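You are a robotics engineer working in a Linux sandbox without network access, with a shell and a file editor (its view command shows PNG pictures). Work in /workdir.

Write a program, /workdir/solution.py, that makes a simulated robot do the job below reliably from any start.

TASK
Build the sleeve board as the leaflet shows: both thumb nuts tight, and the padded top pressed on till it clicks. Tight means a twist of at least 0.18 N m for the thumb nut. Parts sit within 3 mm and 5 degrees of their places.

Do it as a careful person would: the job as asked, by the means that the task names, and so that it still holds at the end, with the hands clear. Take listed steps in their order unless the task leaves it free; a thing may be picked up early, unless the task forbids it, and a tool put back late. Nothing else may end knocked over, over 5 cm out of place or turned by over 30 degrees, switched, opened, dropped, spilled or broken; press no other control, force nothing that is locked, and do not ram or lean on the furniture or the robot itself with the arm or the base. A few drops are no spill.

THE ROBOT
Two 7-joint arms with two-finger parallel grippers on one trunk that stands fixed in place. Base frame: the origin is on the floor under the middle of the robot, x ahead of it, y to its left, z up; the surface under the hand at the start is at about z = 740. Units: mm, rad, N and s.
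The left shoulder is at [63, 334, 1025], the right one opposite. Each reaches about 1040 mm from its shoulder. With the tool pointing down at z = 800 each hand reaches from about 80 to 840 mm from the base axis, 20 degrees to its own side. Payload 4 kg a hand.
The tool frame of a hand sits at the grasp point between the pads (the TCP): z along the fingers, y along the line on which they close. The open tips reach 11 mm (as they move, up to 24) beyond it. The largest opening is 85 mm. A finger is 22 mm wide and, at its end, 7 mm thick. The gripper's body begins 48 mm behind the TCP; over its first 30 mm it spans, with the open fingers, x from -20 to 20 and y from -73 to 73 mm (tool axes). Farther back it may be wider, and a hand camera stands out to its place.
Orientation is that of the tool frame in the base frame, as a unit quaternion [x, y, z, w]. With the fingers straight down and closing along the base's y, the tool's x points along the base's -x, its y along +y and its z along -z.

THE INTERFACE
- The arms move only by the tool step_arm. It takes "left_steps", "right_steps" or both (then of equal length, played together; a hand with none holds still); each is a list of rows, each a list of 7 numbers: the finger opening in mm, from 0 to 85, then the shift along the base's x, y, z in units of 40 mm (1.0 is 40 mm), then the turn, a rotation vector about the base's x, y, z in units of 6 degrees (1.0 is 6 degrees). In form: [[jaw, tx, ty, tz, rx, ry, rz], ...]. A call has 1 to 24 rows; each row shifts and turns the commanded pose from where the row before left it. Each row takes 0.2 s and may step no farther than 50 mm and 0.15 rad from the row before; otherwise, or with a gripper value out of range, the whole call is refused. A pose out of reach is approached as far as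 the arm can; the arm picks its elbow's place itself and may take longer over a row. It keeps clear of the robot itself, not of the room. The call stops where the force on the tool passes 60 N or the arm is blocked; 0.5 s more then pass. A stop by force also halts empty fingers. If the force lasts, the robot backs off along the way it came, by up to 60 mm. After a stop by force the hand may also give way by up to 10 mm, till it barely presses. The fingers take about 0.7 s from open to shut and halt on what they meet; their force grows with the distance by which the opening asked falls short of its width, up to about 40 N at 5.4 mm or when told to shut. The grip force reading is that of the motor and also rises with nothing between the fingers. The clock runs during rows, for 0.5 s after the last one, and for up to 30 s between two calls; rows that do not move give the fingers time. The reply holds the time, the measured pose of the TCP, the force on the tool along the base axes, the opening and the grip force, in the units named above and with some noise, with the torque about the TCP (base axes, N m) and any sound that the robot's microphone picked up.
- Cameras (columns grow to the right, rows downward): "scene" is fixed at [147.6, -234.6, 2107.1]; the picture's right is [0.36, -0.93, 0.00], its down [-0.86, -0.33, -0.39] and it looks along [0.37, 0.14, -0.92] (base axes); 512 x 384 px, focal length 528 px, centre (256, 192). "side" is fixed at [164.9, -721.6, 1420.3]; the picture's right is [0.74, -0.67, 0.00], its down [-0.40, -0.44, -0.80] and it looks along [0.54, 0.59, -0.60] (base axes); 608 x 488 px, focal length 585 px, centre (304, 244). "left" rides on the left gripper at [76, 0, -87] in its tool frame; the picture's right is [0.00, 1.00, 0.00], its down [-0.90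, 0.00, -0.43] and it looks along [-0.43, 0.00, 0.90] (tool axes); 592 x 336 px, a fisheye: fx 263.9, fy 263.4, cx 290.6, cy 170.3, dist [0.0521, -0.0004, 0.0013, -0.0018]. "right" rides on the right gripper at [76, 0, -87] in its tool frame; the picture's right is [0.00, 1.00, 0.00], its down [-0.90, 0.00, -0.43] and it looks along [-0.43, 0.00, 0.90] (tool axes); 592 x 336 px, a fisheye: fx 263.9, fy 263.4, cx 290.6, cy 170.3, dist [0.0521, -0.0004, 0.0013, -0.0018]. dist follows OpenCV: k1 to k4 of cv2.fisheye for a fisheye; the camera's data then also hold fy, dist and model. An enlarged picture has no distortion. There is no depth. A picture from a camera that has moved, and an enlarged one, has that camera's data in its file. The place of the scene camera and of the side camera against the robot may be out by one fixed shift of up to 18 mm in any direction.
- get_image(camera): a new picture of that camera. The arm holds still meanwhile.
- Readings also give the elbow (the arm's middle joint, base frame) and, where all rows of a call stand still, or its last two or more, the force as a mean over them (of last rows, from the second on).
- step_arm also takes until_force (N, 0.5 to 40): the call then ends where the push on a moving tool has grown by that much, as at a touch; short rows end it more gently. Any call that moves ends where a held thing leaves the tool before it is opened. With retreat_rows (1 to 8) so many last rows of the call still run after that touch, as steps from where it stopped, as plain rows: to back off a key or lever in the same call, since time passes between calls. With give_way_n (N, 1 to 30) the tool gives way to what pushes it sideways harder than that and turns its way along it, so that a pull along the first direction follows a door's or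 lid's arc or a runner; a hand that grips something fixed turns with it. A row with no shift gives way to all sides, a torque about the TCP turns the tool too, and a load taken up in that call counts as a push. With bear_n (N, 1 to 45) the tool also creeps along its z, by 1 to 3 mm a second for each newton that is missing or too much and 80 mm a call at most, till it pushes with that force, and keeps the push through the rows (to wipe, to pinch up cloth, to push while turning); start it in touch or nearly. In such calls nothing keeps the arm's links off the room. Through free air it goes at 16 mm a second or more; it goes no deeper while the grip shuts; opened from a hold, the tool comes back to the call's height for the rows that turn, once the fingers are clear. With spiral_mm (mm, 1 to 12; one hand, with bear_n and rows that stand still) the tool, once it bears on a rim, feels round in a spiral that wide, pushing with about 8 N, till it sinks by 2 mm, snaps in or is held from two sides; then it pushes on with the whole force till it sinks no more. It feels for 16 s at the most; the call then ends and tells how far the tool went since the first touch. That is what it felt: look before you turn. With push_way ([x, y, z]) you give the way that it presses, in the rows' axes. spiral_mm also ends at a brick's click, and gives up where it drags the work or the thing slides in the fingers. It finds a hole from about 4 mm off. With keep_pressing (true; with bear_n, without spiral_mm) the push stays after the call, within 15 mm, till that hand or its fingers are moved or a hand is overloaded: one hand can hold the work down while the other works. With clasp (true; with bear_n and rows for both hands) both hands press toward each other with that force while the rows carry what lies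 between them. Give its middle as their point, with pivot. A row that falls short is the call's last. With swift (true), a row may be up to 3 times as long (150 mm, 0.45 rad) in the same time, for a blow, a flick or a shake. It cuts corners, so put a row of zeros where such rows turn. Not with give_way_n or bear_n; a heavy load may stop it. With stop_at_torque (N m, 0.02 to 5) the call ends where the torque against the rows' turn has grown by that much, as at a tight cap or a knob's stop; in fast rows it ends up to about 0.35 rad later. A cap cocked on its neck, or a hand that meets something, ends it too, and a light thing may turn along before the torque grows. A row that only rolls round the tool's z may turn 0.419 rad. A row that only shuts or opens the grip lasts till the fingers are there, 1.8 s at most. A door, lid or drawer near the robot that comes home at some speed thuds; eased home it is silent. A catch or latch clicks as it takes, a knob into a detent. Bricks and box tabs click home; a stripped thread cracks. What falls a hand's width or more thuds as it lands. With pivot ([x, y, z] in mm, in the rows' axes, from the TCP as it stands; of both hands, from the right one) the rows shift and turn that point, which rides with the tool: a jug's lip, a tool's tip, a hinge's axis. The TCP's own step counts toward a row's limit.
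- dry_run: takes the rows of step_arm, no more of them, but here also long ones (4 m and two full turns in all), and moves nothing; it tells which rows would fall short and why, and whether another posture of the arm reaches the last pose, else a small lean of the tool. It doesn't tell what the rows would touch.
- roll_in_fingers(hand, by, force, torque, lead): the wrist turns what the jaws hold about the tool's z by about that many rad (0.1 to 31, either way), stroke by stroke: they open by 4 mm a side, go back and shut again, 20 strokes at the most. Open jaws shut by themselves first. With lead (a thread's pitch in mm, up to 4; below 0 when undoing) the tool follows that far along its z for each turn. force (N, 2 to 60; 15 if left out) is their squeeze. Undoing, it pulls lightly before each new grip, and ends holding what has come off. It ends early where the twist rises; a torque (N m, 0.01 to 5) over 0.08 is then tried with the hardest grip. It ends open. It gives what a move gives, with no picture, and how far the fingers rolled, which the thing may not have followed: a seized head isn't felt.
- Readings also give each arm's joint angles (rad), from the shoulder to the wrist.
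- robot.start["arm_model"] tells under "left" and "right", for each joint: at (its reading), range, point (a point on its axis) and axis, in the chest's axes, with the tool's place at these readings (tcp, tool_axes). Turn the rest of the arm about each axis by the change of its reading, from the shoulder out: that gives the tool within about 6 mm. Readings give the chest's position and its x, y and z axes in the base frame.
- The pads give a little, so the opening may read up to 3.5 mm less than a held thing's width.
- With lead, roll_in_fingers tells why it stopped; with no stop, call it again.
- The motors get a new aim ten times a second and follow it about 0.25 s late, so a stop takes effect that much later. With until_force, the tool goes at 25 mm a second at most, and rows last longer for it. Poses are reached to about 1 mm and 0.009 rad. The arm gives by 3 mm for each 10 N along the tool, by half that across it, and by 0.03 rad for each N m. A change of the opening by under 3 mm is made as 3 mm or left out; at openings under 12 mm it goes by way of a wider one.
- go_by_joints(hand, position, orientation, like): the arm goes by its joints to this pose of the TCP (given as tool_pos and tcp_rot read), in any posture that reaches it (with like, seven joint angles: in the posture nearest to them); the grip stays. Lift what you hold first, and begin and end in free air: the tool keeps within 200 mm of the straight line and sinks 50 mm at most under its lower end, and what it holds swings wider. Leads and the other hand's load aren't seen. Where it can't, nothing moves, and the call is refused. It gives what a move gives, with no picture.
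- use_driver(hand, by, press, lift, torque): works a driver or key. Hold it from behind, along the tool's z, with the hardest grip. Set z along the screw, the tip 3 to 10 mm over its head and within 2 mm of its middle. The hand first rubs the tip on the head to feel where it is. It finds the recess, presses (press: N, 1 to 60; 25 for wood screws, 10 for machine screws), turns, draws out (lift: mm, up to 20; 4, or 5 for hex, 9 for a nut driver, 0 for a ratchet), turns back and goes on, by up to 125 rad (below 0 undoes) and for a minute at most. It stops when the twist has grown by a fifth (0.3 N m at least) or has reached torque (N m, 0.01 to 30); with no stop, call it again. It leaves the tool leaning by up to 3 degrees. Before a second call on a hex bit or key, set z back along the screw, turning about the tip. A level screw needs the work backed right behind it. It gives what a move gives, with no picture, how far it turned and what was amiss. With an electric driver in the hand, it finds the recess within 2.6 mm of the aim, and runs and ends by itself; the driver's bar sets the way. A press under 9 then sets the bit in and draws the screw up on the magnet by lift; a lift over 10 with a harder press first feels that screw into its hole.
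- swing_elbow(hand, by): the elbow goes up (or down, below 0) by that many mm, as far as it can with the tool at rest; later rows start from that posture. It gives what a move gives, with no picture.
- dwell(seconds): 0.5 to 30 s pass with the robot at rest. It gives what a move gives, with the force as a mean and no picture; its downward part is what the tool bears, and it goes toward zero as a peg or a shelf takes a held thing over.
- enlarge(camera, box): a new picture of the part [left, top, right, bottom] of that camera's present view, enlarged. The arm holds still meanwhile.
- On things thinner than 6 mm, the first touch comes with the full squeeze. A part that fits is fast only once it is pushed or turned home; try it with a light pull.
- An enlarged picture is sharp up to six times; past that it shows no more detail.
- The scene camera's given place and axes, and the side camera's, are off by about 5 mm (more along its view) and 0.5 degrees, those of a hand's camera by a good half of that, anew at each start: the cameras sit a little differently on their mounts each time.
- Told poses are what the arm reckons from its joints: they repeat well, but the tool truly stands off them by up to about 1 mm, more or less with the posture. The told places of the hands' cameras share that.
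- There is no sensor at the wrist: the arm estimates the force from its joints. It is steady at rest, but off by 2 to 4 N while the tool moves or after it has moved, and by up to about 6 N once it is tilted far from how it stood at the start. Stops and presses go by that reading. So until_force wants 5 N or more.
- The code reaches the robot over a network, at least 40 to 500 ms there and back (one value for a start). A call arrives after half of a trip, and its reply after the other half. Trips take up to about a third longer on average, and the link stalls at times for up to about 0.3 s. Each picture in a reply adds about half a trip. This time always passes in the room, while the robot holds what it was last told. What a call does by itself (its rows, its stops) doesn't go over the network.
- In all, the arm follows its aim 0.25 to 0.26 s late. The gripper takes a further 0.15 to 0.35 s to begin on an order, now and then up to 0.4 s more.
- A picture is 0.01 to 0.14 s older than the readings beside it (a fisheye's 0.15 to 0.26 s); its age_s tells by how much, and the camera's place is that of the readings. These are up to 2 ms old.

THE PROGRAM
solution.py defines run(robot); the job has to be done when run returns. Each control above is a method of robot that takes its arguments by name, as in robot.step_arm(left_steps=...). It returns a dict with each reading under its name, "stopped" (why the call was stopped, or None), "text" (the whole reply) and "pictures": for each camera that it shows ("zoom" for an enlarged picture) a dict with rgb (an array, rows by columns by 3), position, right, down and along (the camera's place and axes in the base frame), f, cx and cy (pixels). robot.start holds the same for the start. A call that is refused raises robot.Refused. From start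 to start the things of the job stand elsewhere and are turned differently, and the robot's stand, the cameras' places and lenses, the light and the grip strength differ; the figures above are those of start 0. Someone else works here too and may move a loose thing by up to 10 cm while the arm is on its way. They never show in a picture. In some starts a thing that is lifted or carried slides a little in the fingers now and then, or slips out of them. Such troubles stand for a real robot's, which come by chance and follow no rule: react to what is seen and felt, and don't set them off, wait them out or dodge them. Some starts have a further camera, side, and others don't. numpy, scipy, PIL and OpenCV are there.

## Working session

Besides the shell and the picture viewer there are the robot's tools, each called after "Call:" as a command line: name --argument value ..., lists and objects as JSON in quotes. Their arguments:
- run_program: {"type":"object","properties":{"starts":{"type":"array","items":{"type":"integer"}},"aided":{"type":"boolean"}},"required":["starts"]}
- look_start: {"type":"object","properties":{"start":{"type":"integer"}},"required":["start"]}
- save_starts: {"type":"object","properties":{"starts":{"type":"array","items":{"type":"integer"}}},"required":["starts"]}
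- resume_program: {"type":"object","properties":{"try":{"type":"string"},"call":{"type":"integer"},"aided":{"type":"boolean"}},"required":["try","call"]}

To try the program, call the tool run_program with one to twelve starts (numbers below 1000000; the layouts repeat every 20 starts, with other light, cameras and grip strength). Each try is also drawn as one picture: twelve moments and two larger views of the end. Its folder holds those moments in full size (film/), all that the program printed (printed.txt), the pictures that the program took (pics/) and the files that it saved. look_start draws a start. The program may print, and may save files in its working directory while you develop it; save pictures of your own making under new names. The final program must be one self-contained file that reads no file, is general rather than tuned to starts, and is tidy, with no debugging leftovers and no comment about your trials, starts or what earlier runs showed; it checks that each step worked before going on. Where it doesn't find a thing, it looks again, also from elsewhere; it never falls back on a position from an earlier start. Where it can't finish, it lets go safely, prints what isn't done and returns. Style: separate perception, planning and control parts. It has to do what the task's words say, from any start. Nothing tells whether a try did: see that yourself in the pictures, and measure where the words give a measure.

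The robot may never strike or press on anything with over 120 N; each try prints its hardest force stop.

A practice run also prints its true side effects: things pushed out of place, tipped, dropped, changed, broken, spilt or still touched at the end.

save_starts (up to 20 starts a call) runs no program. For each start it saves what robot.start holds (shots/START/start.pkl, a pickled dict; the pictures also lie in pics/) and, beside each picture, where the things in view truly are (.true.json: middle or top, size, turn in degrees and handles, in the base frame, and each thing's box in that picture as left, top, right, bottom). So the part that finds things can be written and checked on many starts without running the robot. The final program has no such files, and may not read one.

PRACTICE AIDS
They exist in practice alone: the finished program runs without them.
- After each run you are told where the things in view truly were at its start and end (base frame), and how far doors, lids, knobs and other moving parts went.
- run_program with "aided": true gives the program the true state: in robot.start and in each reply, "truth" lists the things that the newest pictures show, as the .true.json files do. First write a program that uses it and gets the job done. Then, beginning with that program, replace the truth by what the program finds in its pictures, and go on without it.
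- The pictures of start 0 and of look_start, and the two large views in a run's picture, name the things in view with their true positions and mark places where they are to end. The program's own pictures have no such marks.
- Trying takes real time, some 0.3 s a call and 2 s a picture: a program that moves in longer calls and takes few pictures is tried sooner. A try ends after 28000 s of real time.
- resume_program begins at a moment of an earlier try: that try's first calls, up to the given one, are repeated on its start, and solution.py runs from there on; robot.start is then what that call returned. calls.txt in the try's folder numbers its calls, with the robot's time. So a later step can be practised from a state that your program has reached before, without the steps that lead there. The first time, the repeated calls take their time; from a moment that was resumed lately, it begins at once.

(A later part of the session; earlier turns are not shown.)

```bash
cd /workdir && cat src/e_hand.py
```

```text
# ======================================================================================
# Control
# ======================================================================================

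SNUG_TWIST = 0.08       # N m; a nut that takes this has reached its washer
FULL_TWIST = 0.45       # as the wrist reads it; the nut keeps a good deal less
PROOF_TWIST = 0.3


class Trouble(Exception):
    """A step went wrong in a way that another attempt may mend."""


class Hand:
    """One arm with its gripper and camera."""

    def __init__(self, robot, side):
        self.robot, self.side = robot, side
        self.reading = robot.start
        self.reach = Reach(self._shoulder())
        self.aim = self.pose
        self.jaw = min(self.width, 85.0)
        self.parked = False
        self.load, self.held = None, None       # the shape in the fingers, and its pose in the hand
        self.source = None                      # the hand's pose where it took the load
        self.sounds = ""
        first = robot.start["pictures"][side]
        self.lens = {key: value for key, value in first.items() if key != "rgb"}
        self.picture_size = first["rgb"].shape[1::-1]
        self.camera_in_hand = self.pose.inverse() @ View(first).told
        self.mount = None
        self.table_colour = None

    def _shoulder(self):
        start = self.robot.start
        joints = np.array(start["arm_model"][self.side]["point"], float)
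        chest = Pose(start["chest position"], np.transpose(start["chest axes"]))
        return chest.point([joints[0, 0], joints[0, 1], joints[1, 2]])

    # ----- readings

    @property
    def pose(self):
        axes = Rotation.from_quat(self.reading[self.side + "_tcp_rot"]).as_matrix()
        return Pose(self.reading[self.side + "_tool_pos"], axes @ TOOL_IN_HAND)

    @property
    def width(self):
        return self.reading[self.side + "_width"]

    @property
    def push(self):
        """The force with which the hand bears down."""
        return self.reading[self.side + "_ft_force"][2]

    @property
    def part(self):
        """The pose of what the hand holds."""
        return self.pose @ self.held

    @property
    def clear_z(self):
        """The height at which the hand and its load pass over everything."""
        below = 0.0 if self.load is None else self.load.height + PEG_LENGTH * (self.load is TOP) - self.held.at[2]
        return CLEAR_Z + max(below, fingertip_depth(0))

    def _wound_yaw(self):
        """The hand's yaw, counted so that it tells how far the last joint is wound."""
        model = self.robot.start["arm_model"][self.side]
        sense = -np.sign(np.dot(model["axis"][6], model["tool_axes"][2]))
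        rough = self.reach.easy_yaw(self.pose.at) + sense * self.reading[self.side + "_joint angles"][6]
        return rough + wrap(hand_yaw(self.aim) - rough)

    # ----- motion

    def _rows(self, goals, speed):
        """Rows from the aim through the goals, turning the way that the wrist allows."""
        rows, wound = [], self._wound_yaw()
        for goal in goals:
            easy, start = self.reach.easy_yaw(goal.at), self.aim
            spin = easy + wrap(hand_yaw(goal) - easy) - wound
            if abs(wrap(spin)) < 0.2:
                spin = wrap(spin)
            wound += spin
            rest = turn_between(start.axes, turn(-spin * UP) @ goal.axes)
            count = max(np.linalg.norm(goal.at - start.at) / speed, (abs(spin) + np.linalg.norm(rest)) / 0.14)
            count = max(int(np.ceil(count)), 1)
            shares = np.ones(count) if count < 3 else np.r_[0.5, np.ones(count - 1), 0.5]
            for share in np.cumsum(shares) / count:
                aim = Pose(start.at + share * (goal.at - start.at),
                           turn(share * spin * UP) @ turn(share * rest) @ start.axes)
                rows.append(self._row(aim.at - self.aim.at, turn_between(self.aim.axes, aim.axes)))
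                self.aim = aim
        return rows

    def _row(self, shift=np.zeros(3), rotation=np.zeros(3)):
        return [float(v) for v in (self.jaw, *(shift / 40.0), *(np.degrees(rotation) / 6.0))]

    def _take(self, reply):
        """Notes a reply, and raises Trouble if the load has left the fingers."""
        self.reading, self.parked = reply, False
        self.sounds += str(reply.get("heard", ""))
        if reply["stopped"]:
            self.aim = self.pose
        if self.load is not None and self.width < 18:
            lost, self.load = self.load, None
            raise Trouble(f"the {lost.name} slipped out of the fingers")
        return reply["stopped"]

    def play(self, rows, **options):
        """Runs the rows. Returns why they were stopped, or None."""
        for first in range(0, len(rows), 24):
            reply = self.robot.step_arm(**{self.side + "_steps": rows[first:first + 24]}, **options)
            if reply["stopped"]:
                break
        return self._take(reply)

    def move(self, *goals, speed=35.0, settle=False):
        """Goes through the goals in free air; `speed` is in mm a row."""
        for way in (goals, goals[-1:]):
            stopped = self.play(self._rows(way, speed) + [self._row()] * (2 if settle else 0))
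            if stopped:
                raise Trouble(f"the {self.side} hand was stopped: {stopped}")
            if np.linalg.norm(self.pose.at - self.aim.at) < 4.0:
                return
            self.aim = self.pose
        raise Trouble(f"the {self.side} hand fell short")

    def rise(self, z):
        if self.aim.at[2] < z - 2.0:
            self.move(*self.reach.way_up(self.aim, z), speed=25.0)

    def travel(self, goal, jaw=None):
        """Goes to a goal that lies in free air, over everything on the way, and comes to rest."""
        self.rise(self.clear_z)
        if jaw is not None:
            self.jaw = jaw
        above = self.reach.way_up(goal, self.clear_z)[::-1] if goal.at[2] < self.clear_z else []
        self.move(*above, goal, settle=True)

    def hover(self, point, jaw, spin=0.0):
        """Goes over a point, as near as it can."""
        yaw = self.reach.easy_yaw(point) + spin
        self.travel(self.reach.nearest(hand_pose(np.r_[point[:2], self.clear_z], yaw)), jaw)

    def park(self):
        """Goes out of the way, and unwinds the arm there if it is in an awkward posture."""
        if self.parked:
            return
        at = (WAIT_PLACE if self.load else REST_PLACE) * [1, np.sign(self.reach.shoulder[1]), 1]
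        rest = hand_pose(at, self.reach.easy_yaw(at))
        self.rise(self.clear_z)
        self.play(self._rows([rest], 40.0))
        joints = np.array(self.reading[self.side + "_joint angles"])
        if not self.load and (np.abs(joints - REST_JOINTS) > [1.0, 0.25, 1.0, 0.3, 0.4, 0.3, 0.6]).any():
            quaternion = Rotation.from_matrix(rest.axes @ TOOL_IN_HAND).as_quat()
            with suppress(self.robot.Refused):
                self._take(self.robot.go_by_joints(hand=self.side, position=at.tolist(),
                                                   orientation=quaternion.tolist(), like=REST_JOINTS.tolist()))
        self.aim = self.pose
        if np.linalg.norm(self.pose.at - at) > 60.0:
            raise Trouble(f"the {self.side} hand does not get out of the way")
        self.parked = True

    def close_in(self, goal):
        """Comes down on the goal in stages, each of which mends the error that the last one left."""
        self.move(goal.shifted(7.0 * UP), settle=True)
        for height in (3.0, 0.0):
            self.aim = self.pose
            self.move(goal.shifted(height * UP), settle=True)

    def feel(self, *goals, force=7.0, speed=5.0):
        """Goes through the goals till something pushes back with `force`. Tells whether it did."""
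        return bool(self.play(self._rows(goals, speed), until_force=force))

    def descend(self, goal, slack=3.0):
        """Lowers the hand to the goal, or till it touches something within `slack` above that."""
        self.aim = self.pose
        way = self.reach.way_up(goal, self.aim.at[2])[::-1]
        self.move(way[0])
        if self.feel(*way[1:], goal) and self.pose.at[2] > goal.at[2] + slack:
            raise Trouble(f"the {self.side} hand met something on its way down")

    def bear_down(self, force):
        """Builds up this push on what the hand touches, and eases off. Returns the height reached."""
        start = self.aim
        for _ in range(8):
            if self.push > force - 2.5 or self.pose.at[2] < start.at[2] - 35.0:
                break
            if self.play(self._rows([self.aim.shifted((self.push - force) / STIFFNESS * UP)], 3.0)):
                break
        lowest = self.pose.at[2]
        self.move(start.shifted(3.0 * UP), speed=10.0)
        return lowest

    def roll(self, angle, squeeze, torque):
        """Screws what lies between the fingers in or out. Tells whether the torque was reached."""
        stopped = self._take(self.robot.roll_in_fingers(
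            hand=self.side, by=angle, force=squeeze, torque=torque, lead=float(np.copysign(PITCH, angle))))
        self.aim, self.jaw = self.pose, self.width
        if self.width < 10:
            raise Trouble("nothing lies between the fingers")
        return "twist" in str(stopped)

    # ----- the gripper

    def set_jaw(self, opening):
        self.jaw = opening
        self.play([self._row()])

    def grip(self, shape, pose, width):
        """Shuts the fingers on the part at this pose, and checks by their width that they have it."""
        opening = self.jaw
        self.set_jaw(0.0)
        if not width - 4.0 < self.width < width + 2.5:
            self.set_jaw(opening)
            raise Trouble(f"the fingers did not shut on the {shape.name}")
        self.load, self.held, self.source = shape, squared(self.pose.inverse() @ pose), self.pose

    def release(self):
        self.load = None
        self.set_jaw(min(self.width + 15.0, 85.0))

    def put_back(self):
        """Sets the load down where it came from."""
        if self.load is not None:
            self.travel(self.reach.way_up(self.source, self.clear_z)[-1])
            self.descend(self.source.shifted(-3.0 * UP), slack=np.inf)
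            self.release()

    # ----- pictures

    def _view(self, picture):
        blockers = [(self.pose, *box) for box in gripper_boxes(self.width)]
        return View(picture, self.mount, self.table_colour, blockers)

    def overview(self):
        view = self._view(self.robot.get_image(camera=self.side)["pictures"][self.side])
        view.hues(view.camera.point(UP))
        self.table_colour = view.table_colour
        return view

    def close_up(self, points, margin):
        """An enlarged picture that holds these points, with `margin` mm round them."""
        camera = self.pose @ self.camera_in_hand
        whole = View(dict(self.lens, rgb=np.zeros((1, 1, 3)), position=camera.at, right=camera.axes[:, 0],
                          down=camera.axes[:, 1], along=camera.axes[:, 2]), self.mount)
        points = np.atleast_2d(points)
        pixels = np.clip(whole.project(points), 0, self.picture_size)
        pad = margin * np.array([[whole.scale(point)] for point in points])
        low, high = (pixels - pad).min(0), (pixels + pad).max(0)
        middle, half = (low + high) / 2, np.maximum((high - low) / 2, 45)
        box = np.clip([middle - half, middle + half], 0, self.picture_size).ravel()
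        reply = self.robot.enlarge(camera=self.side, box=[int(v) for v in box])
        return self._view(reply["pictures"]["zoom"])

    def calibrate(self, marks, z):
        """Finds how the camera sits by looking at the (shape, top) marks from five places."""
        tops = np.array([top for _, top in marks])
        middle, quarter = tops.mean(0), np.copysign(np.pi / 2, self.reach.shoulder[1])
        sightings = []
        for spin, aside, rise in ((quarter, 0, 40), (0, 100, 110), (0, -100, 60), (0, 0, 0), (-quarter, 0, 0)):
            pose = hand_pose(np.r_[middle[:2], z + rise], self.reach.easy_yaw(middle) + spin)
            self.travel(self.reach.nearest(pose.shifted(aside * pose.axes[:, 1])), jaw=85.0)
            view = self.close_up(tops, 28.0)
            for number, (shape, top) in enumerate(marks):
                found, quality = measure_upright(view, shape, top, 13.0, 3.0)
                if quality > GOOD_FIT:
                    sightings.append((view.told, number, view.camera.local(found.at)))
        counts = np.bincount([number for _, number, _ in sightings], minlength=len(marks))
        if np.sum(counts >= 4) < 2:
            raise Trouble(f"the {self.side} camera lost sight of its marks")
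        mount, places, misses = solve_mount(sightings, tops[:, 2])
        if np.median(misses) > 0.6:
            raise Trouble(f"the {self.side} camera's views of its marks disagree")
        self.mount = mount
        return [(shape, place) for (shape, _), place, count in zip(marks, places, counts) if count]
```

```bash
cd /workdir && cat src/f_job.py
```

```text
class Job:
    """The steps of the leaflet. The left hand sets the small parts and the right one the boards."""

    # A step has as many attempts as there are nudges: shifts by which a part is offered anew.
    NUDGES = ((0, 0), (0, 0), (0, 0), (1, 0), (-1, 0), (0, 1), (0, -1), (0, 0), (1.6, 0), (-1.6, 0))
    GRIP_X = 13.0           # the boards balance here

    def __init__(self, robot):
        self.robot = robot
        self.left, self.right = Hand(robot, "left"), Hand(robot, "right")
        self.base = None        # its pose, with x towards the outer bolt
        self.arm_is_on = False
        self.loose = []         # the (shape, top) of the small parts last seen lying loose
        self.failures = 0       # of the present step

    def steps(self):
        bolts = list(enumerate(("middle", "outer")))
        return ([("finding the small parts", self.survey), ("finding the base", self.prepare_base)]
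                + [(f"the post on the {name} bolt", partial(self.fit_round, POST, k)) for k, name in bolts]
                + [("setting up the right camera", self.calibrate_right), ("the arm", partial(self.fit_board, ARM)),
                   ("pushing the arm down", self.push_arm_down)]
                + [(f"the washer on the {name} bolt", partial(self.fit_round, WASHER, k)) for k, name in bolts]
                + [step for k, name in bolts for step in (
                    (f"the nut on the {name} bolt", partial(self.fit_round, NUT, k)),
                    (f"tightening the nut on the {name} bolt", partial(self.tighten, k)))]
                + [("the padded top", partial(self.fit_board, TOP)), ("pressing the top home", self.press_top_home)])

    def build(self):
        """Does the steps in their order. Returns the names of those that are not done."""
        steps = self.steps()
        for number, (name, step) in enumerate(steps):
            self.failures = 0
            while not self.attempt(name, step):
                self.failures += 1
                if self.failures == len(self.NUDGES):
                    return [name for name, _ in steps[number:]]
        return []

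    def attempt(self, name, step):
        try:
            step()
            return True
        except (Trouble, self.robot.Refused) as trouble:
            print(f"{name}: {trouble}")
            for hand in (self.left, self.right):
                hand.aim = hand.pose
            return False

    def leave(self):
        for hand in (self.left, self.right):
            for name, action in (("emptying", hand.put_back), ("clearing", hand.park)):
                any(self.attempt(f"{name} the {hand.side} hand", action) for _ in range(3))

    def use(self, hand):
        """The hand, with the other one out of its way."""
        (self.right if hand is self.left else self.left).park()
        return hand

    def bolt(self, k):
        return self.base.along(BOLTS_ON_BASE[k], BOLT_Z)

    def scene(self):
        self.left.park()
        self.right.park()
        return View(self.robot.get_image(camera="scene")["pictures"]["scene"])

    # ----- finding things

    def survey(self):
        hand = self.use(self.left)
        hand.park()
        for station in ([640, 350], [600, 150], [600, 520]):
            self.look_for_small_parts(hand, station)
            if len(self.loose) >= 4:
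                marks = [(shape, np.r_[top[:2], LYING_Z[shape]]) for shape, top in self.loose]
                self.loose = hand.calibrate(marks, CLEAR_Z + 25)
                return
        raise Trouble("too few of them are in sight")

    def calibrate_right(self):
        if self.failures:
            self.find_base(self.use(self.left))
        marks = [(shape, self.base.along(x, z)) for shape, z in ((BOLT, BOLT_Z), (POST, POST_Z)) for x in BOLTS_ON_BASE]
        self.use(self.right).calibrate(marks, CLEAR_Z + 35)

    def look_for_small_parts(self, hand, station):
        middle, half = np.r_[station, TRAY_Z], np.array([230.0, 200.0])
        hand.travel(hand.reach.survey_pose(middle, 1080.0), jaw=85.0)
        if hand.table_colour is None:
            hand.overview()
        view = hand.close_up(level_grid(middle, half, 50.0).reshape(-1, 3), 10.0)
        found = spot_small_parts(view, middle, half)
        if self.base is not None:
            seats = view.project(np.array([self.base.along(x, z) for x in BOLTS_ON_BASE
                                           for z in (POST_Z, WASHER_Z, NUT_Z)]))
            found = [(shape, top) for shape, top in found
                     if np.linalg.norm(seats - view.project(top), axis=1).min() > 12 * view.scale(top)]
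        self.loose = found + [part for part in self.loose if (np.abs(part[1] - middle)[:2] > half).any()]

    def look_down_on(self, hand, place):
        hand.travel(hand.reach.survey_pose(place, ahead=0.0 if hand.load else 40.0), None if hand.load else 85.0)

    def picture_board(self, hand, guess):
        """A picture from above of the board near `guess`, and of what may stand on it."""
        if np.linalg.norm((guess.at - hand.pose.point([40, 0, 0]))[:2]) > 70:
            self.look_down_on(hand, guess.at)
        return hand.close_up([guess.along(x, z) for x in (-185, 185) for z in (BASE_Z, ARM_Z)], 45.0)

    def spot_boards(self, hand, shape, z):
        """Yields rough poses of a board: where the scene camera has it, then from a look round."""
        guess, score = spot_board(self.scene(), shape, z, self.base)
        for place in [guess.at] * (score > 0.3) + [np.array([600.0, y, z]) for y in (0.0, -330.0, 330.0)]:
            self.look_down_on(hand, place)
            guess, score = spot_board(hand.overview(), shape, z, self.base)
            if score > 0.3:
                yield guess

    def find_base(self, hand):
        """Finds the base by the arm on it, or by its outline and the side on which the middle bolt stands."""
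        for guess in self.spot_boards(hand, BASE, BASE_Z):
            view = self.picture_board(hand, guess)
            if self.arm_is_on:
                arm, quality = measure_board(view, ARM, guess.at_height(ARM_Z), slide=70.0)
                if quality > 0.45:
                    self.base = base_under(arm)
                    return
                continue
            outline, quality = measure_board(view, BASE, guess)
            if quality > GOOD_FIT:
                view = hand.close_up(outline.along(0, BOLT_Z), 45.0)
                base, quality = best_fit((base, measure_upright(view, BOLT, base.along(BOLTS_ON_BASE[0], BOLT_Z), 4.0)[1])
                                         for base in (outline, outline.spun(np.pi)))
                if quality > GOOD_FIT:
                    self.base = base
                    return
        raise Trouble("the base is not in sight")

    def prepare_base(self):
        """Finds the base, and draws it nearer by a bolt if the hands need that."""
        hand = self.use(self.left)
        for _ in range(4):
            self.find_base(hand)
            if is_workable(self.base, self.left.reach, self.right.reach):
                return
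            plan = plan_base_move(self.base, free_room(self.scene(), self.base), self.left.reach, self.right.reach)
            if plan is None:
                raise Trouble("there is no room to draw it within reach")
            self.draw_base(hand, *plan)
        raise Trouble("it does not come within reach")

    def draw_base(self, hand, k, poses):
        hand.hover(self.bolt(k), 30.0)
        tip, quality = measure_upright(hand.close_up(self.bolt(k), 20.0), BOLT, self.bolt(k), 6.0)
        if quality < GOOD_FIT:
            raise Trouble("the base has been moved")
        grip = hand.reach.grip(tip.at - 45.0 * UP, hand.reach.easy_yaw(tip.at), BOLT_Z - 56.0, 2 * BOLT.radius)
        if grip is None:
            raise Trouble("its bolt stands out of reach")
        hand.descend(grip)
        hand.set_jaw(0.0)
        hand.feel(*(pose @ self.base.at_height(BASE_Z).inverse() @ grip for pose in poses), force=20.0)
        hand.set_jaw(30.0)

    # ----- what all parts share

    def measure_load(self, hand, also=()):
        """Notes how the load now sits in the fingers. Returns the picture, or None if that fails."""
        shape, part = hand.load, hand.part
        if isinstance(shape, Board):
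            view = hand.close_up(hand.pose.point([[-88, 0, 0], [67, 0, 0]]), 32.0)
        else:
            view = hand.close_up([part.at, part.point(-shape.height * UP), *also], shape.radius + 8)
        held, quality = measure_held(view, shape, hand.pose, hand.held)
        if quality < 0.5 or held.tilt > 0.5:
            return None
        hand.held = held
        return view

    def check_load(self, hand, also=()):
        """Measures the load, and puts it back for a new grip if it sits badly."""
        view = self.measure_load(hand, also)
        if view is None:
            hand.put_back()
            raise Trouble("it sat badly in the fingers")
        return view

    def lower(self, hand, seat):
        """Lowers the load towards its seat till it meets something. Tells whether it has gone on."""
        offer = seat.shifted(seat.axes[:, :2] @ self.NUDGES[self.failures])
        hand.close_in(offer.at_height(entry_height(hand.load) + 2.5) @ hand.held.inverse())
        hand.feel(offer.shifted(-2.0 * UP) @ hand.held.inverse(), speed=3.0)
        return self.is_on(hand, seat)

    def is_on(self, hand, seat):
        return self.measure_load(hand) is not None and has_entered(hand.load, hand.part, seat)

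    def press(self, shape, x, force):
        """Presses on a board with the shut fingertips. Returns how far it then stands above its seat."""
        spot = seat_on(self.base, shape).point([x, 0, 0])
        hand = self.use(min((self.right, self.left), key=lambda h: max(h.reach.excess(Pose(spot + 45 * UP)), 0)))
        goal = hand.reach.grip(spot, hand.reach.easy_yaw(spot), spot[2], 0.0)
        if goal is None:
            raise Trouble(f"the {shape.name} lies out of reach")
        hand.travel(hand.reach.way_up(goal, hand.clear_z + 3.0)[-1], jaw=0.0)
        hand.descend(goal.shifted(-8.0 * UP), slack=np.inf)
        if hand.pose.at[2] < goal.at[2] - 5.0:
            raise Trouble(f"the {shape.name} is not under the fingers")
        return hand.bear_down(force) - goal.at[2]

    # ----- posts, washers and nuts

    def seek_round(self, hand, shape):
        """Yields places where such a part may lie: known ones first, then from a look round."""
        for station in (None, [640, 350], [560, 60], [400, 330], [560, -200]):
            if station:
                self.look_for_small_parts(hand, station)
            for part in [part for part in self.loose if part[0] is shape]:
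                self.loose = [other for other in self.loose if other is not part]
                yield part[1]

    def fetch_round(self, hand, shape):
        for guess in self.seek_round(hand, shape):
            hand.hover(guess, 2 * shape.radius + 15)
            kind, part, quality = identify(hand.close_up(guess, shape.radius + 15), guess, 9.0)
            if quality > GOOD_FIT and kind is shape:
                break
            if quality > GOOD_FIT:
                self.loose.append((kind, part.at))
        else:
            raise Trouble(f"no loose {shape.name} is in sight")
        yaw, foot = hand.reach.easy_yaw(part.at), part.at[2] - shape.height
        tips_z = foot + {POST: 45.0, WASHER: -4.5, NUT: 1.3}[shape]
        grip = hand.reach.grip(part.at - min(shape.height / 2, 6.0) * UP, yaw, tips_z, 2 * shape.radius)
        if grip is None:
            raise Trouble(f"the {shape.name} lies out of reach")
        hand.descend(grip, slack=6.0)
        part, quality = measure_upright(hand.close_up(part.at, shape.radius + 10), shape, part.at, 5.0, 1.0)
        if quality < 0.45:
            raise Trouble(f"the {shape.name} has been moved")
        hand.grip(shape, Pose.level(part.at, yaw), 2 * shape.radius)

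    def sight_bolt(self, hand, k):
        """Holds the load beside the bolt and measures both. Returns the load's seat."""
        shape, guess = hand.load, self.bolt(k)
        top = guess + (shape.height + 10.0) * UP
        yaw = hand.reach.carrying_yaw(top, hand.held)
        hand.travel(hand.reach.nearest(Pose.level(top + 25.0 * direction(yaw), yaw) @ hand.held.inverse()))
        tip, quality = measure_upright(self.check_load(hand, [guess]), BOLT, guess, 16.0)
        if quality < 0.7:
            self.find_base(hand)
            raise Trouble("the bolt was not in its place")
        self.base = base_with_bolt_at(self.base, k, tip.at)
        return Pose.level(tip.at, yaw).at_height(SEATED_Z[shape])

    def find_on_bolt(self, hand, shape, k):
        """Looks from up to three sides for such a part on the bolt. Returns its pose, or None."""
        for spin in (0.0, 1.2, -1.2):
            if spin > 0:
                self.find_base(hand)
            top = self.base.along(BOLTS_ON_BASE[k], SEATED_Z[shape] + 3.0 * (shape is NUT))
            hand.hover(top, 2 * shape.radius + 15, spin)
            part, quality = measure_upright(hand.close_up(top, shape.radius + 12), shape, top, 7.0, 3.0)
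            if quality > 0.55:
                return part
        return None

    def fit_round(self, shape, k):
        hand = self.use(self.left)
        if hand.load is None:
            if self.failures and self.find_on_bolt(hand, shape, k):
                return
            self.fetch_round(hand, shape)
        if not self.lower(hand, self.sight_bolt(hand, k)):
            raise Trouble("it did not go on")
        self.base = base_with_bolt_at(self.base, k, hand.part.at)
        hand.release()
        if not self.find_on_bolt(hand, shape, k):
            raise Trouble("it is not on the bolt")

    def tighten(self, k):
        """Runs the nut down with a light grip, then turns it home with the hardest."""
        hand = self.use(self.left)
        nut = self.find_on_bolt(hand, NUT, k)
        if nut is None:
            self.fit_round(NUT, k)
            raise Trouble("the nut had come off")
        z = nut.at[2] - NUT.height + 3.0 + fingertip_depth(2 * NUT.radius)
        hand.descend(hand_pose(np.r_[nut.at[:2], z], hand_yaw(hand.aim)))
        snug = any(hand.roll(31.0, 15, SNUG_TWIST) for _ in range(5))
        if snug:
            for _ in range(3):
                hand.roll(0.8, 60, FULL_TWIST)
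        tight = snug and any(hand.roll(0.8, 60, PROOF_TWIST) for _ in range(3))
        self.base = base_with_bolt_at(self.base, k, hand.pose.at)
        nut = self.find_on_bolt(hand, NUT, k)
        if not tight or nut is None or nut.at[2] > NUT_Z + 2.5:
            raise Trouble("the nut is not tight on its washer")

    # ----- the arm and the padded top

    def find_board(self, hand, shape):
        guesses = self.spot_boards(hand, shape, LYING_Z[shape])
        for guess in itertools.chain([seat_on(self.base, shape)] * bool(self.failures), guesses):
            pose, quality = measure_loose_board(self.picture_board(hand, guess), shape, guess)
            if quality > 0.5:
                return pose
        raise Trouble(f"the {shape.name} is not in sight")

    def fetch_board(self, hand, shape, part):
        width = shape.width_at(self.GRIP_X + 11.0)
        middle = part.point([self.GRIP_X, 0, -shape.height / 2])
        tips_z = middle[2] - shape.height / 2 - (10.0 if shape is ARM else 4.0)
        grip = hand.reach.grip(middle, part.yaw, max(tips_z, TABLE_Z + 1.0), width)
        if grip is None:
            raise Trouble(f"the {shape.name} lies out of reach")
        hand.travel(hand.reach.way_up(grip, max(hand.clear_z, grip.at[2] + 50.0))[-1], jaw=width + 17.0)
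        view = hand.close_up(part.point([[-90, 0, 0], [150, 0, 0]]), 40.0)
        part, quality = refine(view, shape, part, freedom(x=2, y=2, z=1, yaw=0.01, axes=part.axes))
        if quality < 0.45:
            raise Trouble(f"the {shape.name} has been moved")
        hand.descend(grip, slack=12.0)
        hand.grip(shape, part, width)
        hand.rise(hand.clear_z)
        back = max(hand.aim.at[0] - 590.0, 0.0)         # clear of the leaflet before it is swung round
        hand.move(hand.aim.shifted([-back, 0, 0]), settle=True)
        self.check_load(hand)

    def sight_seat(self, hand):
        """Holds the board beside its place and measures what it goes on. Returns its seat."""
        shape = hand.load
        mark, stations, z = (BOLT, BOLT_HOLES, BOLT_Z) if shape is ARM else (PEG_HOLE, PEG_HOLES, ARM_Z)
        seat = seat_on(self.base, shape)
        aside = -68.0 * np.sign(np.sin(hand.reach.heading(seat.at) - seat.yaw))
        fits = []
        for x in stations:
            pose = seat.shifted(seat.axes @ [x + 20.0, aside, 0]) @ hand.held.inverse()
            hand.travel(hand.reach.nearest(pose.at_height(hand.clear_z + 10.0)))
            fits.append(measure_upright(hand.close_up(seat.along(x, z), 22.0), mark, seat.along(x, z), 12.0))
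        places = [pose.at for pose, _ in fits]
        stretch = np.linalg.norm(places[1] - places[0]) - abs(stations[1] - stations[0])
        if min(quality for _, quality in fits) < 0.55 or abs(stretch) > 2.0:
            self.find_base(self.use(self.left))
            raise Trouble(f"the {mark.name}s were not in their places")
        seat = pose_through(places, stations, SEATED_Z[shape])
        self.base = base_under(seat)
        return seat

    def ease_in(self, hand, seat):
        """Loosens the fingers so that the top's own weight takes its pegs in, and sways it if need be."""
        middle, across = hand.aim, hand.aim.axes[:, 1]
        hand.set_jaw(hand.width + 5.0)
        for sway in (0.0, 4.0):
            hand.move(middle.shifted(sway * across), middle.shifted(-sway * across), middle, speed=1.5, settle=True)
            if self.is_on(hand, seat):
                return True
        hand.set_jaw(0.0)
        hand.held = squared(hand.held)
        return False

    def fit_board(self, shape):
        hand = self.use(self.right)
        if hand.load is None:
            if not self.failures:
                self.find_base(hand)
            part = self.find_board(hand, shape)
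            if has_entered(shape, part, seat_on(self.base, shape)):
                return
            self.fetch_board(hand, shape, part)
        seat = self.sight_seat(hand)
        hand.travel(seat.at_height(entry_height(shape) + 12.0) @ hand.held.inverse())
        self.check_load(hand)
        if not (self.lower(hand, seat) or shape is TOP and self.ease_in(hand, seat)):
            raise Trouble("it did not go on")
        self.base = base_under(hand.part)
        hand.release()

    def push_arm_down(self):
        self.arm_is_on = True
        if self.failures:
            self.find_base(self.use(self.right))
        if self.press(ARM, np.mean(BOLT_HOLES) + (0, 28, -28)[self.failures % 3], 20.0) > 3.0:
            raise Trouble("it sticks on the bolts")

    def press_top_home(self):
        for force in (32.0, 52.0):
            gaps = [self.press(TOP, x, force) for x in PEG_HOLES]
            if "snap" in self.left.sounds + self.right.sounds and max(gaps) < 3.0:
                return
        raise Trouble("it did not click")


def run(robot):
    job = Job(robot)
    undone = job.build()
    job.leave()
    print("Not done: " + "; ".join(undone) + "." if undone else "The sleeve board is built.")
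```

```bash
cd /workdir && cat my/t23.py; echo ------; cat my/dev.py; echo ------; cat my/trace.py; echo -----
```

```text
exec(open('my/dev.py').read())
fmt=lambda p:f'{np.round(p.at,1)} y{np.degrees(p.yaw):.1f} t{np.degrees(p.tilt):.1f}'
for run in sorted(glob.glob('runs/009*'))[::1]:
    L=load(run+'/log.pkl'); seen=set()
    for i,e in enumerate(L):
        t=e['tag']; fish=e['pic'].get('model')=='fisheye'
        if e['cam']=='scene' or fish: continue
        v=ev(e); t0=time.time()
        if t.startswith('look_for') and t not in seen:
            f=spot_small_parts(v,np.r_[640,350,746.],np.array([230.,200])); print(run[-2:],'small',[(s.name[0],round(p[2]-LYING_Z[s],1)) for s,p in f],round(time.time()-t0,1)); seen.add(t)
        elif t=='find_board<find_base':
            on=any(x['tag']=='fit_board' and x['mount'] for x in L[:i]); key=(t,on)
            if key in seen or e['load']: continue
            seen.add(key); g,sc=spot_board(ev(L[i-1]),BASE,BASE_Z)
            a,q=measure_board(v,ARM,g.at_height(ARM_Z),70); b,qb=measure_board(v,BASE,g); c,qc=measure_loose_board(v,ARM,g.at_height(ARM_Z))
            print(run[-2:],e['n'],'arm on' if on else 'bare','arm',round(q,2),'base',round(qb,2),'loose arm',round(qc,2),round(time.time()-t0,1))
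        elif t=='find_board<fetch_board':
            sh=TOP if any(x['tag'].endswith('tighten') for x in L[:i]) else ARM
            if (t,sh) in seen: continue
            seen.add((t,sh)); g,sc=spot_board(ev(L[i-1]),sh,LYING_Z[sh],Pose(*e['base'])); a,q=measure_loose_board(v,sh,g); print(run[-2:],e['n'],sh.name,fmt(a),round(q,2),round(time.time()-t0,1))
        elif t=='fit_board' and e['mount'] and t not in seen:
            seen.add(t); g,sc=spot_board(v,BASE,BASE_Z); a,q=measure_board(v,ARM,g.at_height(ARM_Z),70); s=seat_on(Pose(*e['base']),ARM); c,qc=measure_loose_board(v,ARM,s)
            print(run[-2:],e['n'],'seated: rough',s.local(g.at)[:2].round(),round(np.degrees(wrap(2*(g.yaw-s.yaw))/2)),'->',s.local(a.at).round(1),round(q,2),'loose',s.local(c.at).round(1),round(qc,2))
------
import pickle,glob,sys,time
for f in sorted(glob.glob('/workdir/src/[a-e]_*.py')): exec(compile(open(f).read(),f,'exec'))
np.set_printoptions(precision=3,suppress=True,linewidth=200)
def overlay(view,items,size=None):
    im=np.clip(view.rgb,0,255).astype(np.uint8)[...,::-1].copy()
    for shape,pose in items:
        _,px,_,_=edge_pixels(view,shape,pose)
        for p in px[view.inside(px)]: cv2.circle(im,(int(round(p[0]*16)),int(round(p[1]*16))),14,(255,0,255),-1,cv2.LINE_AA,4)
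    return im
def crop(view,im,P,half,size=400):
    c=view.project(np.array(P,float)); h=half*view.scale(np.array(P,float)); s=size/(2*h)
    M=np.array([[s,0,size/2-s*c[0]],[0,s,size/2-s*c[1]]]); return cv2.warpAffine(im,M,(size,size),flags=cv2.INTER_CUBIC)
def montage(t,cols,out):
    H=max(i.shape[0] for i in t); W=max(i.shape[1] for i in t)
    t=[np.pad(i,((0,H-i.shape[0]),(0,W-i.shape[1]),(0,0))) for i in t]
    while len(t)%cols: t.append(t[0]*0)
    cv2.imwrite(out,np.vstack([np.hstack(t[k:k+cols]) for k in range(0,len(t),cols)]))
def load(path):
    log=pickle.load(open(path,'rb'))
    for e in log:
        if e['pic']['rgb'].ndim<3: e['pic']['rgb']=cv2.imdecode(e['pic']['rgb'],1)
    return log
def hpose(e,side=None):
    side=side or e['cam']; r=e['read']
    return Pose(r[side+'_tool_pos'],Rotation.from_quat(r[side+'_tcp_rot']).as_matrix()@TOOL_IN_HAND)
def ev(e):
    m=e.get('mount'); side=e['cam']
    if side not in('left','right'): return View(e['pic'])
    return View(e['pic'],Pose(*m) if m else None,e.get('tc'),[(hpose(e),*b) for b in gripper_boxes(e['read'][side+'_width'])])
import json
def truth(s):
    seen={}
    for f in glob.glob(f'shots/{s%20}/pics/*.true.json'):
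        for th in json.load(open(f))['things']: seen.setdefault(th['name'],{})[tuple(th['centre'])]=th
    return {k:list(v.values()) for k,v in seen.items()}
------


# ---- dev tracing
import pickle as _pk, time as _time, sys as _sys
_ARM={'left': {'at': [-0.5702, 0.62832, -1.2802, 1.55718, 0.6072, 1.41319, 2.38656], 'range': [[-3.05433, 3.05433], [-2.19911, 2.19911], [-3.05433, 3.05433], [0.03491, 2.53073], [-3.05433, 3.05433], [-2.04204, 2.04204], [-3.05433, 3.05433]], 'point': [[60.0, 330.0, -128.4], [57.1, 334.5, 0.0], [157.7, 406.6, 170.2], [258.7, 469.2, 344.0], [405.3, 323.8, 314.8], [481.4, 252.0, 298.1], [481.2, 252.0, 130.6]], 'axis': [[0.0, 0.0, -1.0], [-0.5398, 0.8418, 0.0], [0.4947, 0.3172, 0.8091], [0.4978, 0.6596, -0.5631], [0.7189, -0.677, -0.1575], [0.6856, 0.728, 0.0005], [0.0, 0.0007, -1.0]], 'slides': [False, False, False, False, False, False, False], 'tcp': [481.2, 252.1, -11.4], 'tool_axes': [[-1.0, 0.0005, 0.0], [0.0005, 1.0, 0.0007], [0.0, 0.0007, -1.0]]}, 'right': {'at': [0.03875, 0.58975, -0.64525, 1.30359, 0.34627, 1.36188, 2.46598], 'range': [[-3.05433, 3.05433], [-2.19911, 2.19911], [-3.05433, 3.05433], [0.03491, 2.53073], [-3.05433, 3.05433], [-2.04204, 2.04204], [-3.05433, 3.05433]], 'point': [[60.0, -330.0, -128.4], [60.2, -335.4, 0.0], [177.4, -337.2, 174.8], [290.9, -327.7, 351.8], [446.8, -195.6, 310.3], [527.6, -130.8, 288.2], [527.0, -130.5, 120.7]], 'axis': [[0.0, 0.0, 1.0], [-0.0388, 0.9992, 0.0], [-0.5557, -0.0216, -0.8311], [-0.5304, 0.779, 0.3344], [-0.7642, -0.6101, 0.2092], [-0.6235, 0.7818, 0.0027], [0.0031, -0.001, 1.0]], 'slides': [False, False, False, False, False, False, False], 'tcp': [526.6, -130.4, -21.3], 'tool_axes': [[-1.0, 0.0024, 0.0031], [0.0025, 1.0, 0.001], [-0.0031, 0.001, -1.0]]}}
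_LOG=[]; _JOB=[None]
def _stack():
    f=_sys._getframe(2); o=[]
    while f:
        if type(f.f_locals.get('self')).__name__=='Job' and f.f_code.co_name not in('attempt','build','<genexpr>'): o.append(f.f_code.co_name)
        f=f.f_back
    return '<'.join(o[:2])
class _Traced:
    def __init__(s,r):
        s._r=r; s.start=dict(r.start); s.Refused=r.Refused; s.n=0; s.last=r.start; s.tag=''; s.tt={}
        if 'left' not in s.start.get('pictures',{}):
            s.start=dict(r.dwell(seconds=0.5)); s.start['arm_model']=r.start.get('arm_model',_ARM); s.start['pictures']={c:r.get_image(camera=c)['pictures'][c] for c in('left','right')}
    def __getattr__(s,name):
        f=getattr(s._r,name)
        def g(**kw):
            t0=_time.time(); r=f(**kw); s.n+=1; dt=_time.time()-t0; s.tt[name]=s.tt.get(name,0)+dt; tag=_stack()
            if 'time' in r:
                s.last=r
                h=kw.get('hand') or ('left' if 'left_steps' in kw else 'right' if 'right_steps' in kw else getattr(s,'h','left')); s.h=h
                o=' '.join(f'{k[:5]}={v}' for k,v in kw.items() if not k.endswith('_steps') and k!='hand')
                extra={k:v for k,v in r.items() if k not in s.start and 'joints allow' not in k and k!='truth' and 'mean force' not in k and not k.startswith('stopped')}
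                st=str(r['stopped'] or '').replace('the force on the tool changed by as much as was asked','TOUCH').split('; the commanded')[0]
                print(f"  #{s.n} {r['time']} ({dt:.0f}s) {tag} {name[:4]} {h[0]} {o} {r[h+'_tool_pos']} F{r[h+'_ft_force']} Tz{r[h+'_wrist_torque'][2]} w{r[h+'_width']} j{r[h+'_joint angles'][6]:.2f}",extra or '',st)
            for c,p in r.get('pictures',{}).items():
                q=dict(p); q['rgb']=cv2.imencode('.png',p['rgb'])[1]; J=_JOB[0]; H=getattr(J,kw.get('camera',''),None) if kw.get('camera') in('left','right') else None
                pp=lambda x:None if x is None else (x.at.copy(),x.axes.copy())
                _LOG.append(dict(n=s.n,tag=tag,cam=kw.get('camera'),pic=q,read={k:v for k,v in s.last.items() if k not in('pictures','arm_model','truth')},
                    truth=r.get('truth'),mount=pp(H.mount) if H else None,held=pp(H.held) if H and H.load else None,load=H.load.name if H and H.load else None,tc=H.table_colour if H else None,base=pp(J.base)))
                print(f"  #{s.n} pic {kw.get('camera')} ({dt:.0f}s) {tag}")
            return r
        return g
def _fmt(x):
    if isinstance(x,Pose): return f'{x.at} r{np.round(np.degrees(Rotation.from_matrix(x.axes).as_rotvec()),2)}'
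    if isinstance(x,(Round,Board)): return x.name
    if isinstance(x,(tuple,list)): return '('+' '.join(_fmt(y) for y in x)+')'
    if isinstance(x,float): return '%.2f'%x
    return str(x).replace('\n','') if isinstance(x,(np.ndarray,str,int,bool,np.bool_,type(None))) else ''
_depth=[0]
def _watch(name):
    f=globals()[name]
    def g(*a,**k):
        _depth[0]+=1
        try: r=f(*a,**k)
        finally: _depth[0]-=1
        if _depth[0]==0: print('     =',name,[x.name for x in a if isinstance(x,(Round,Board))],_fmt(r))
        return r
    globals()[name]=g
for _n in _WATCH if '_WATCH' in globals() else 'refine measure_upright measure_board measure_held identify spot_board spot_small_parts solve_mount plan_base_move free_room measure_loose_board has_entered'.split():
    if _n in globals(): _watch(_n)
_init=Job.__init__
def _i(s,r): _JOB[0]=s; _init(s,r)
Job.__init__=_i
_run=run
def run(robot):
    _so=_sys.stdout; _sys.stdout=open('trace.txt','w',buffering=1)
    try: _run2(robot)
    finally:
        _sys.stdout.close(); _sys.stdout=_so
        print(''.join(l[:160].rstrip()+'\n' for l in open('trace.txt') if not l.startswith('  ')),end='')
def _run2(robot):
    np.set_printoptions(precision=2,suppress=True,linewidth=2000)
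    T=_Traced(robot); t0=_time.time()
    try: _run(T)
    finally:
        _pk.dump(_LOG,open('log.pkl','wb')); print('real',round(_time.time()-t0),{k:round(v) for k,v in T.tt.items()})
-----
```

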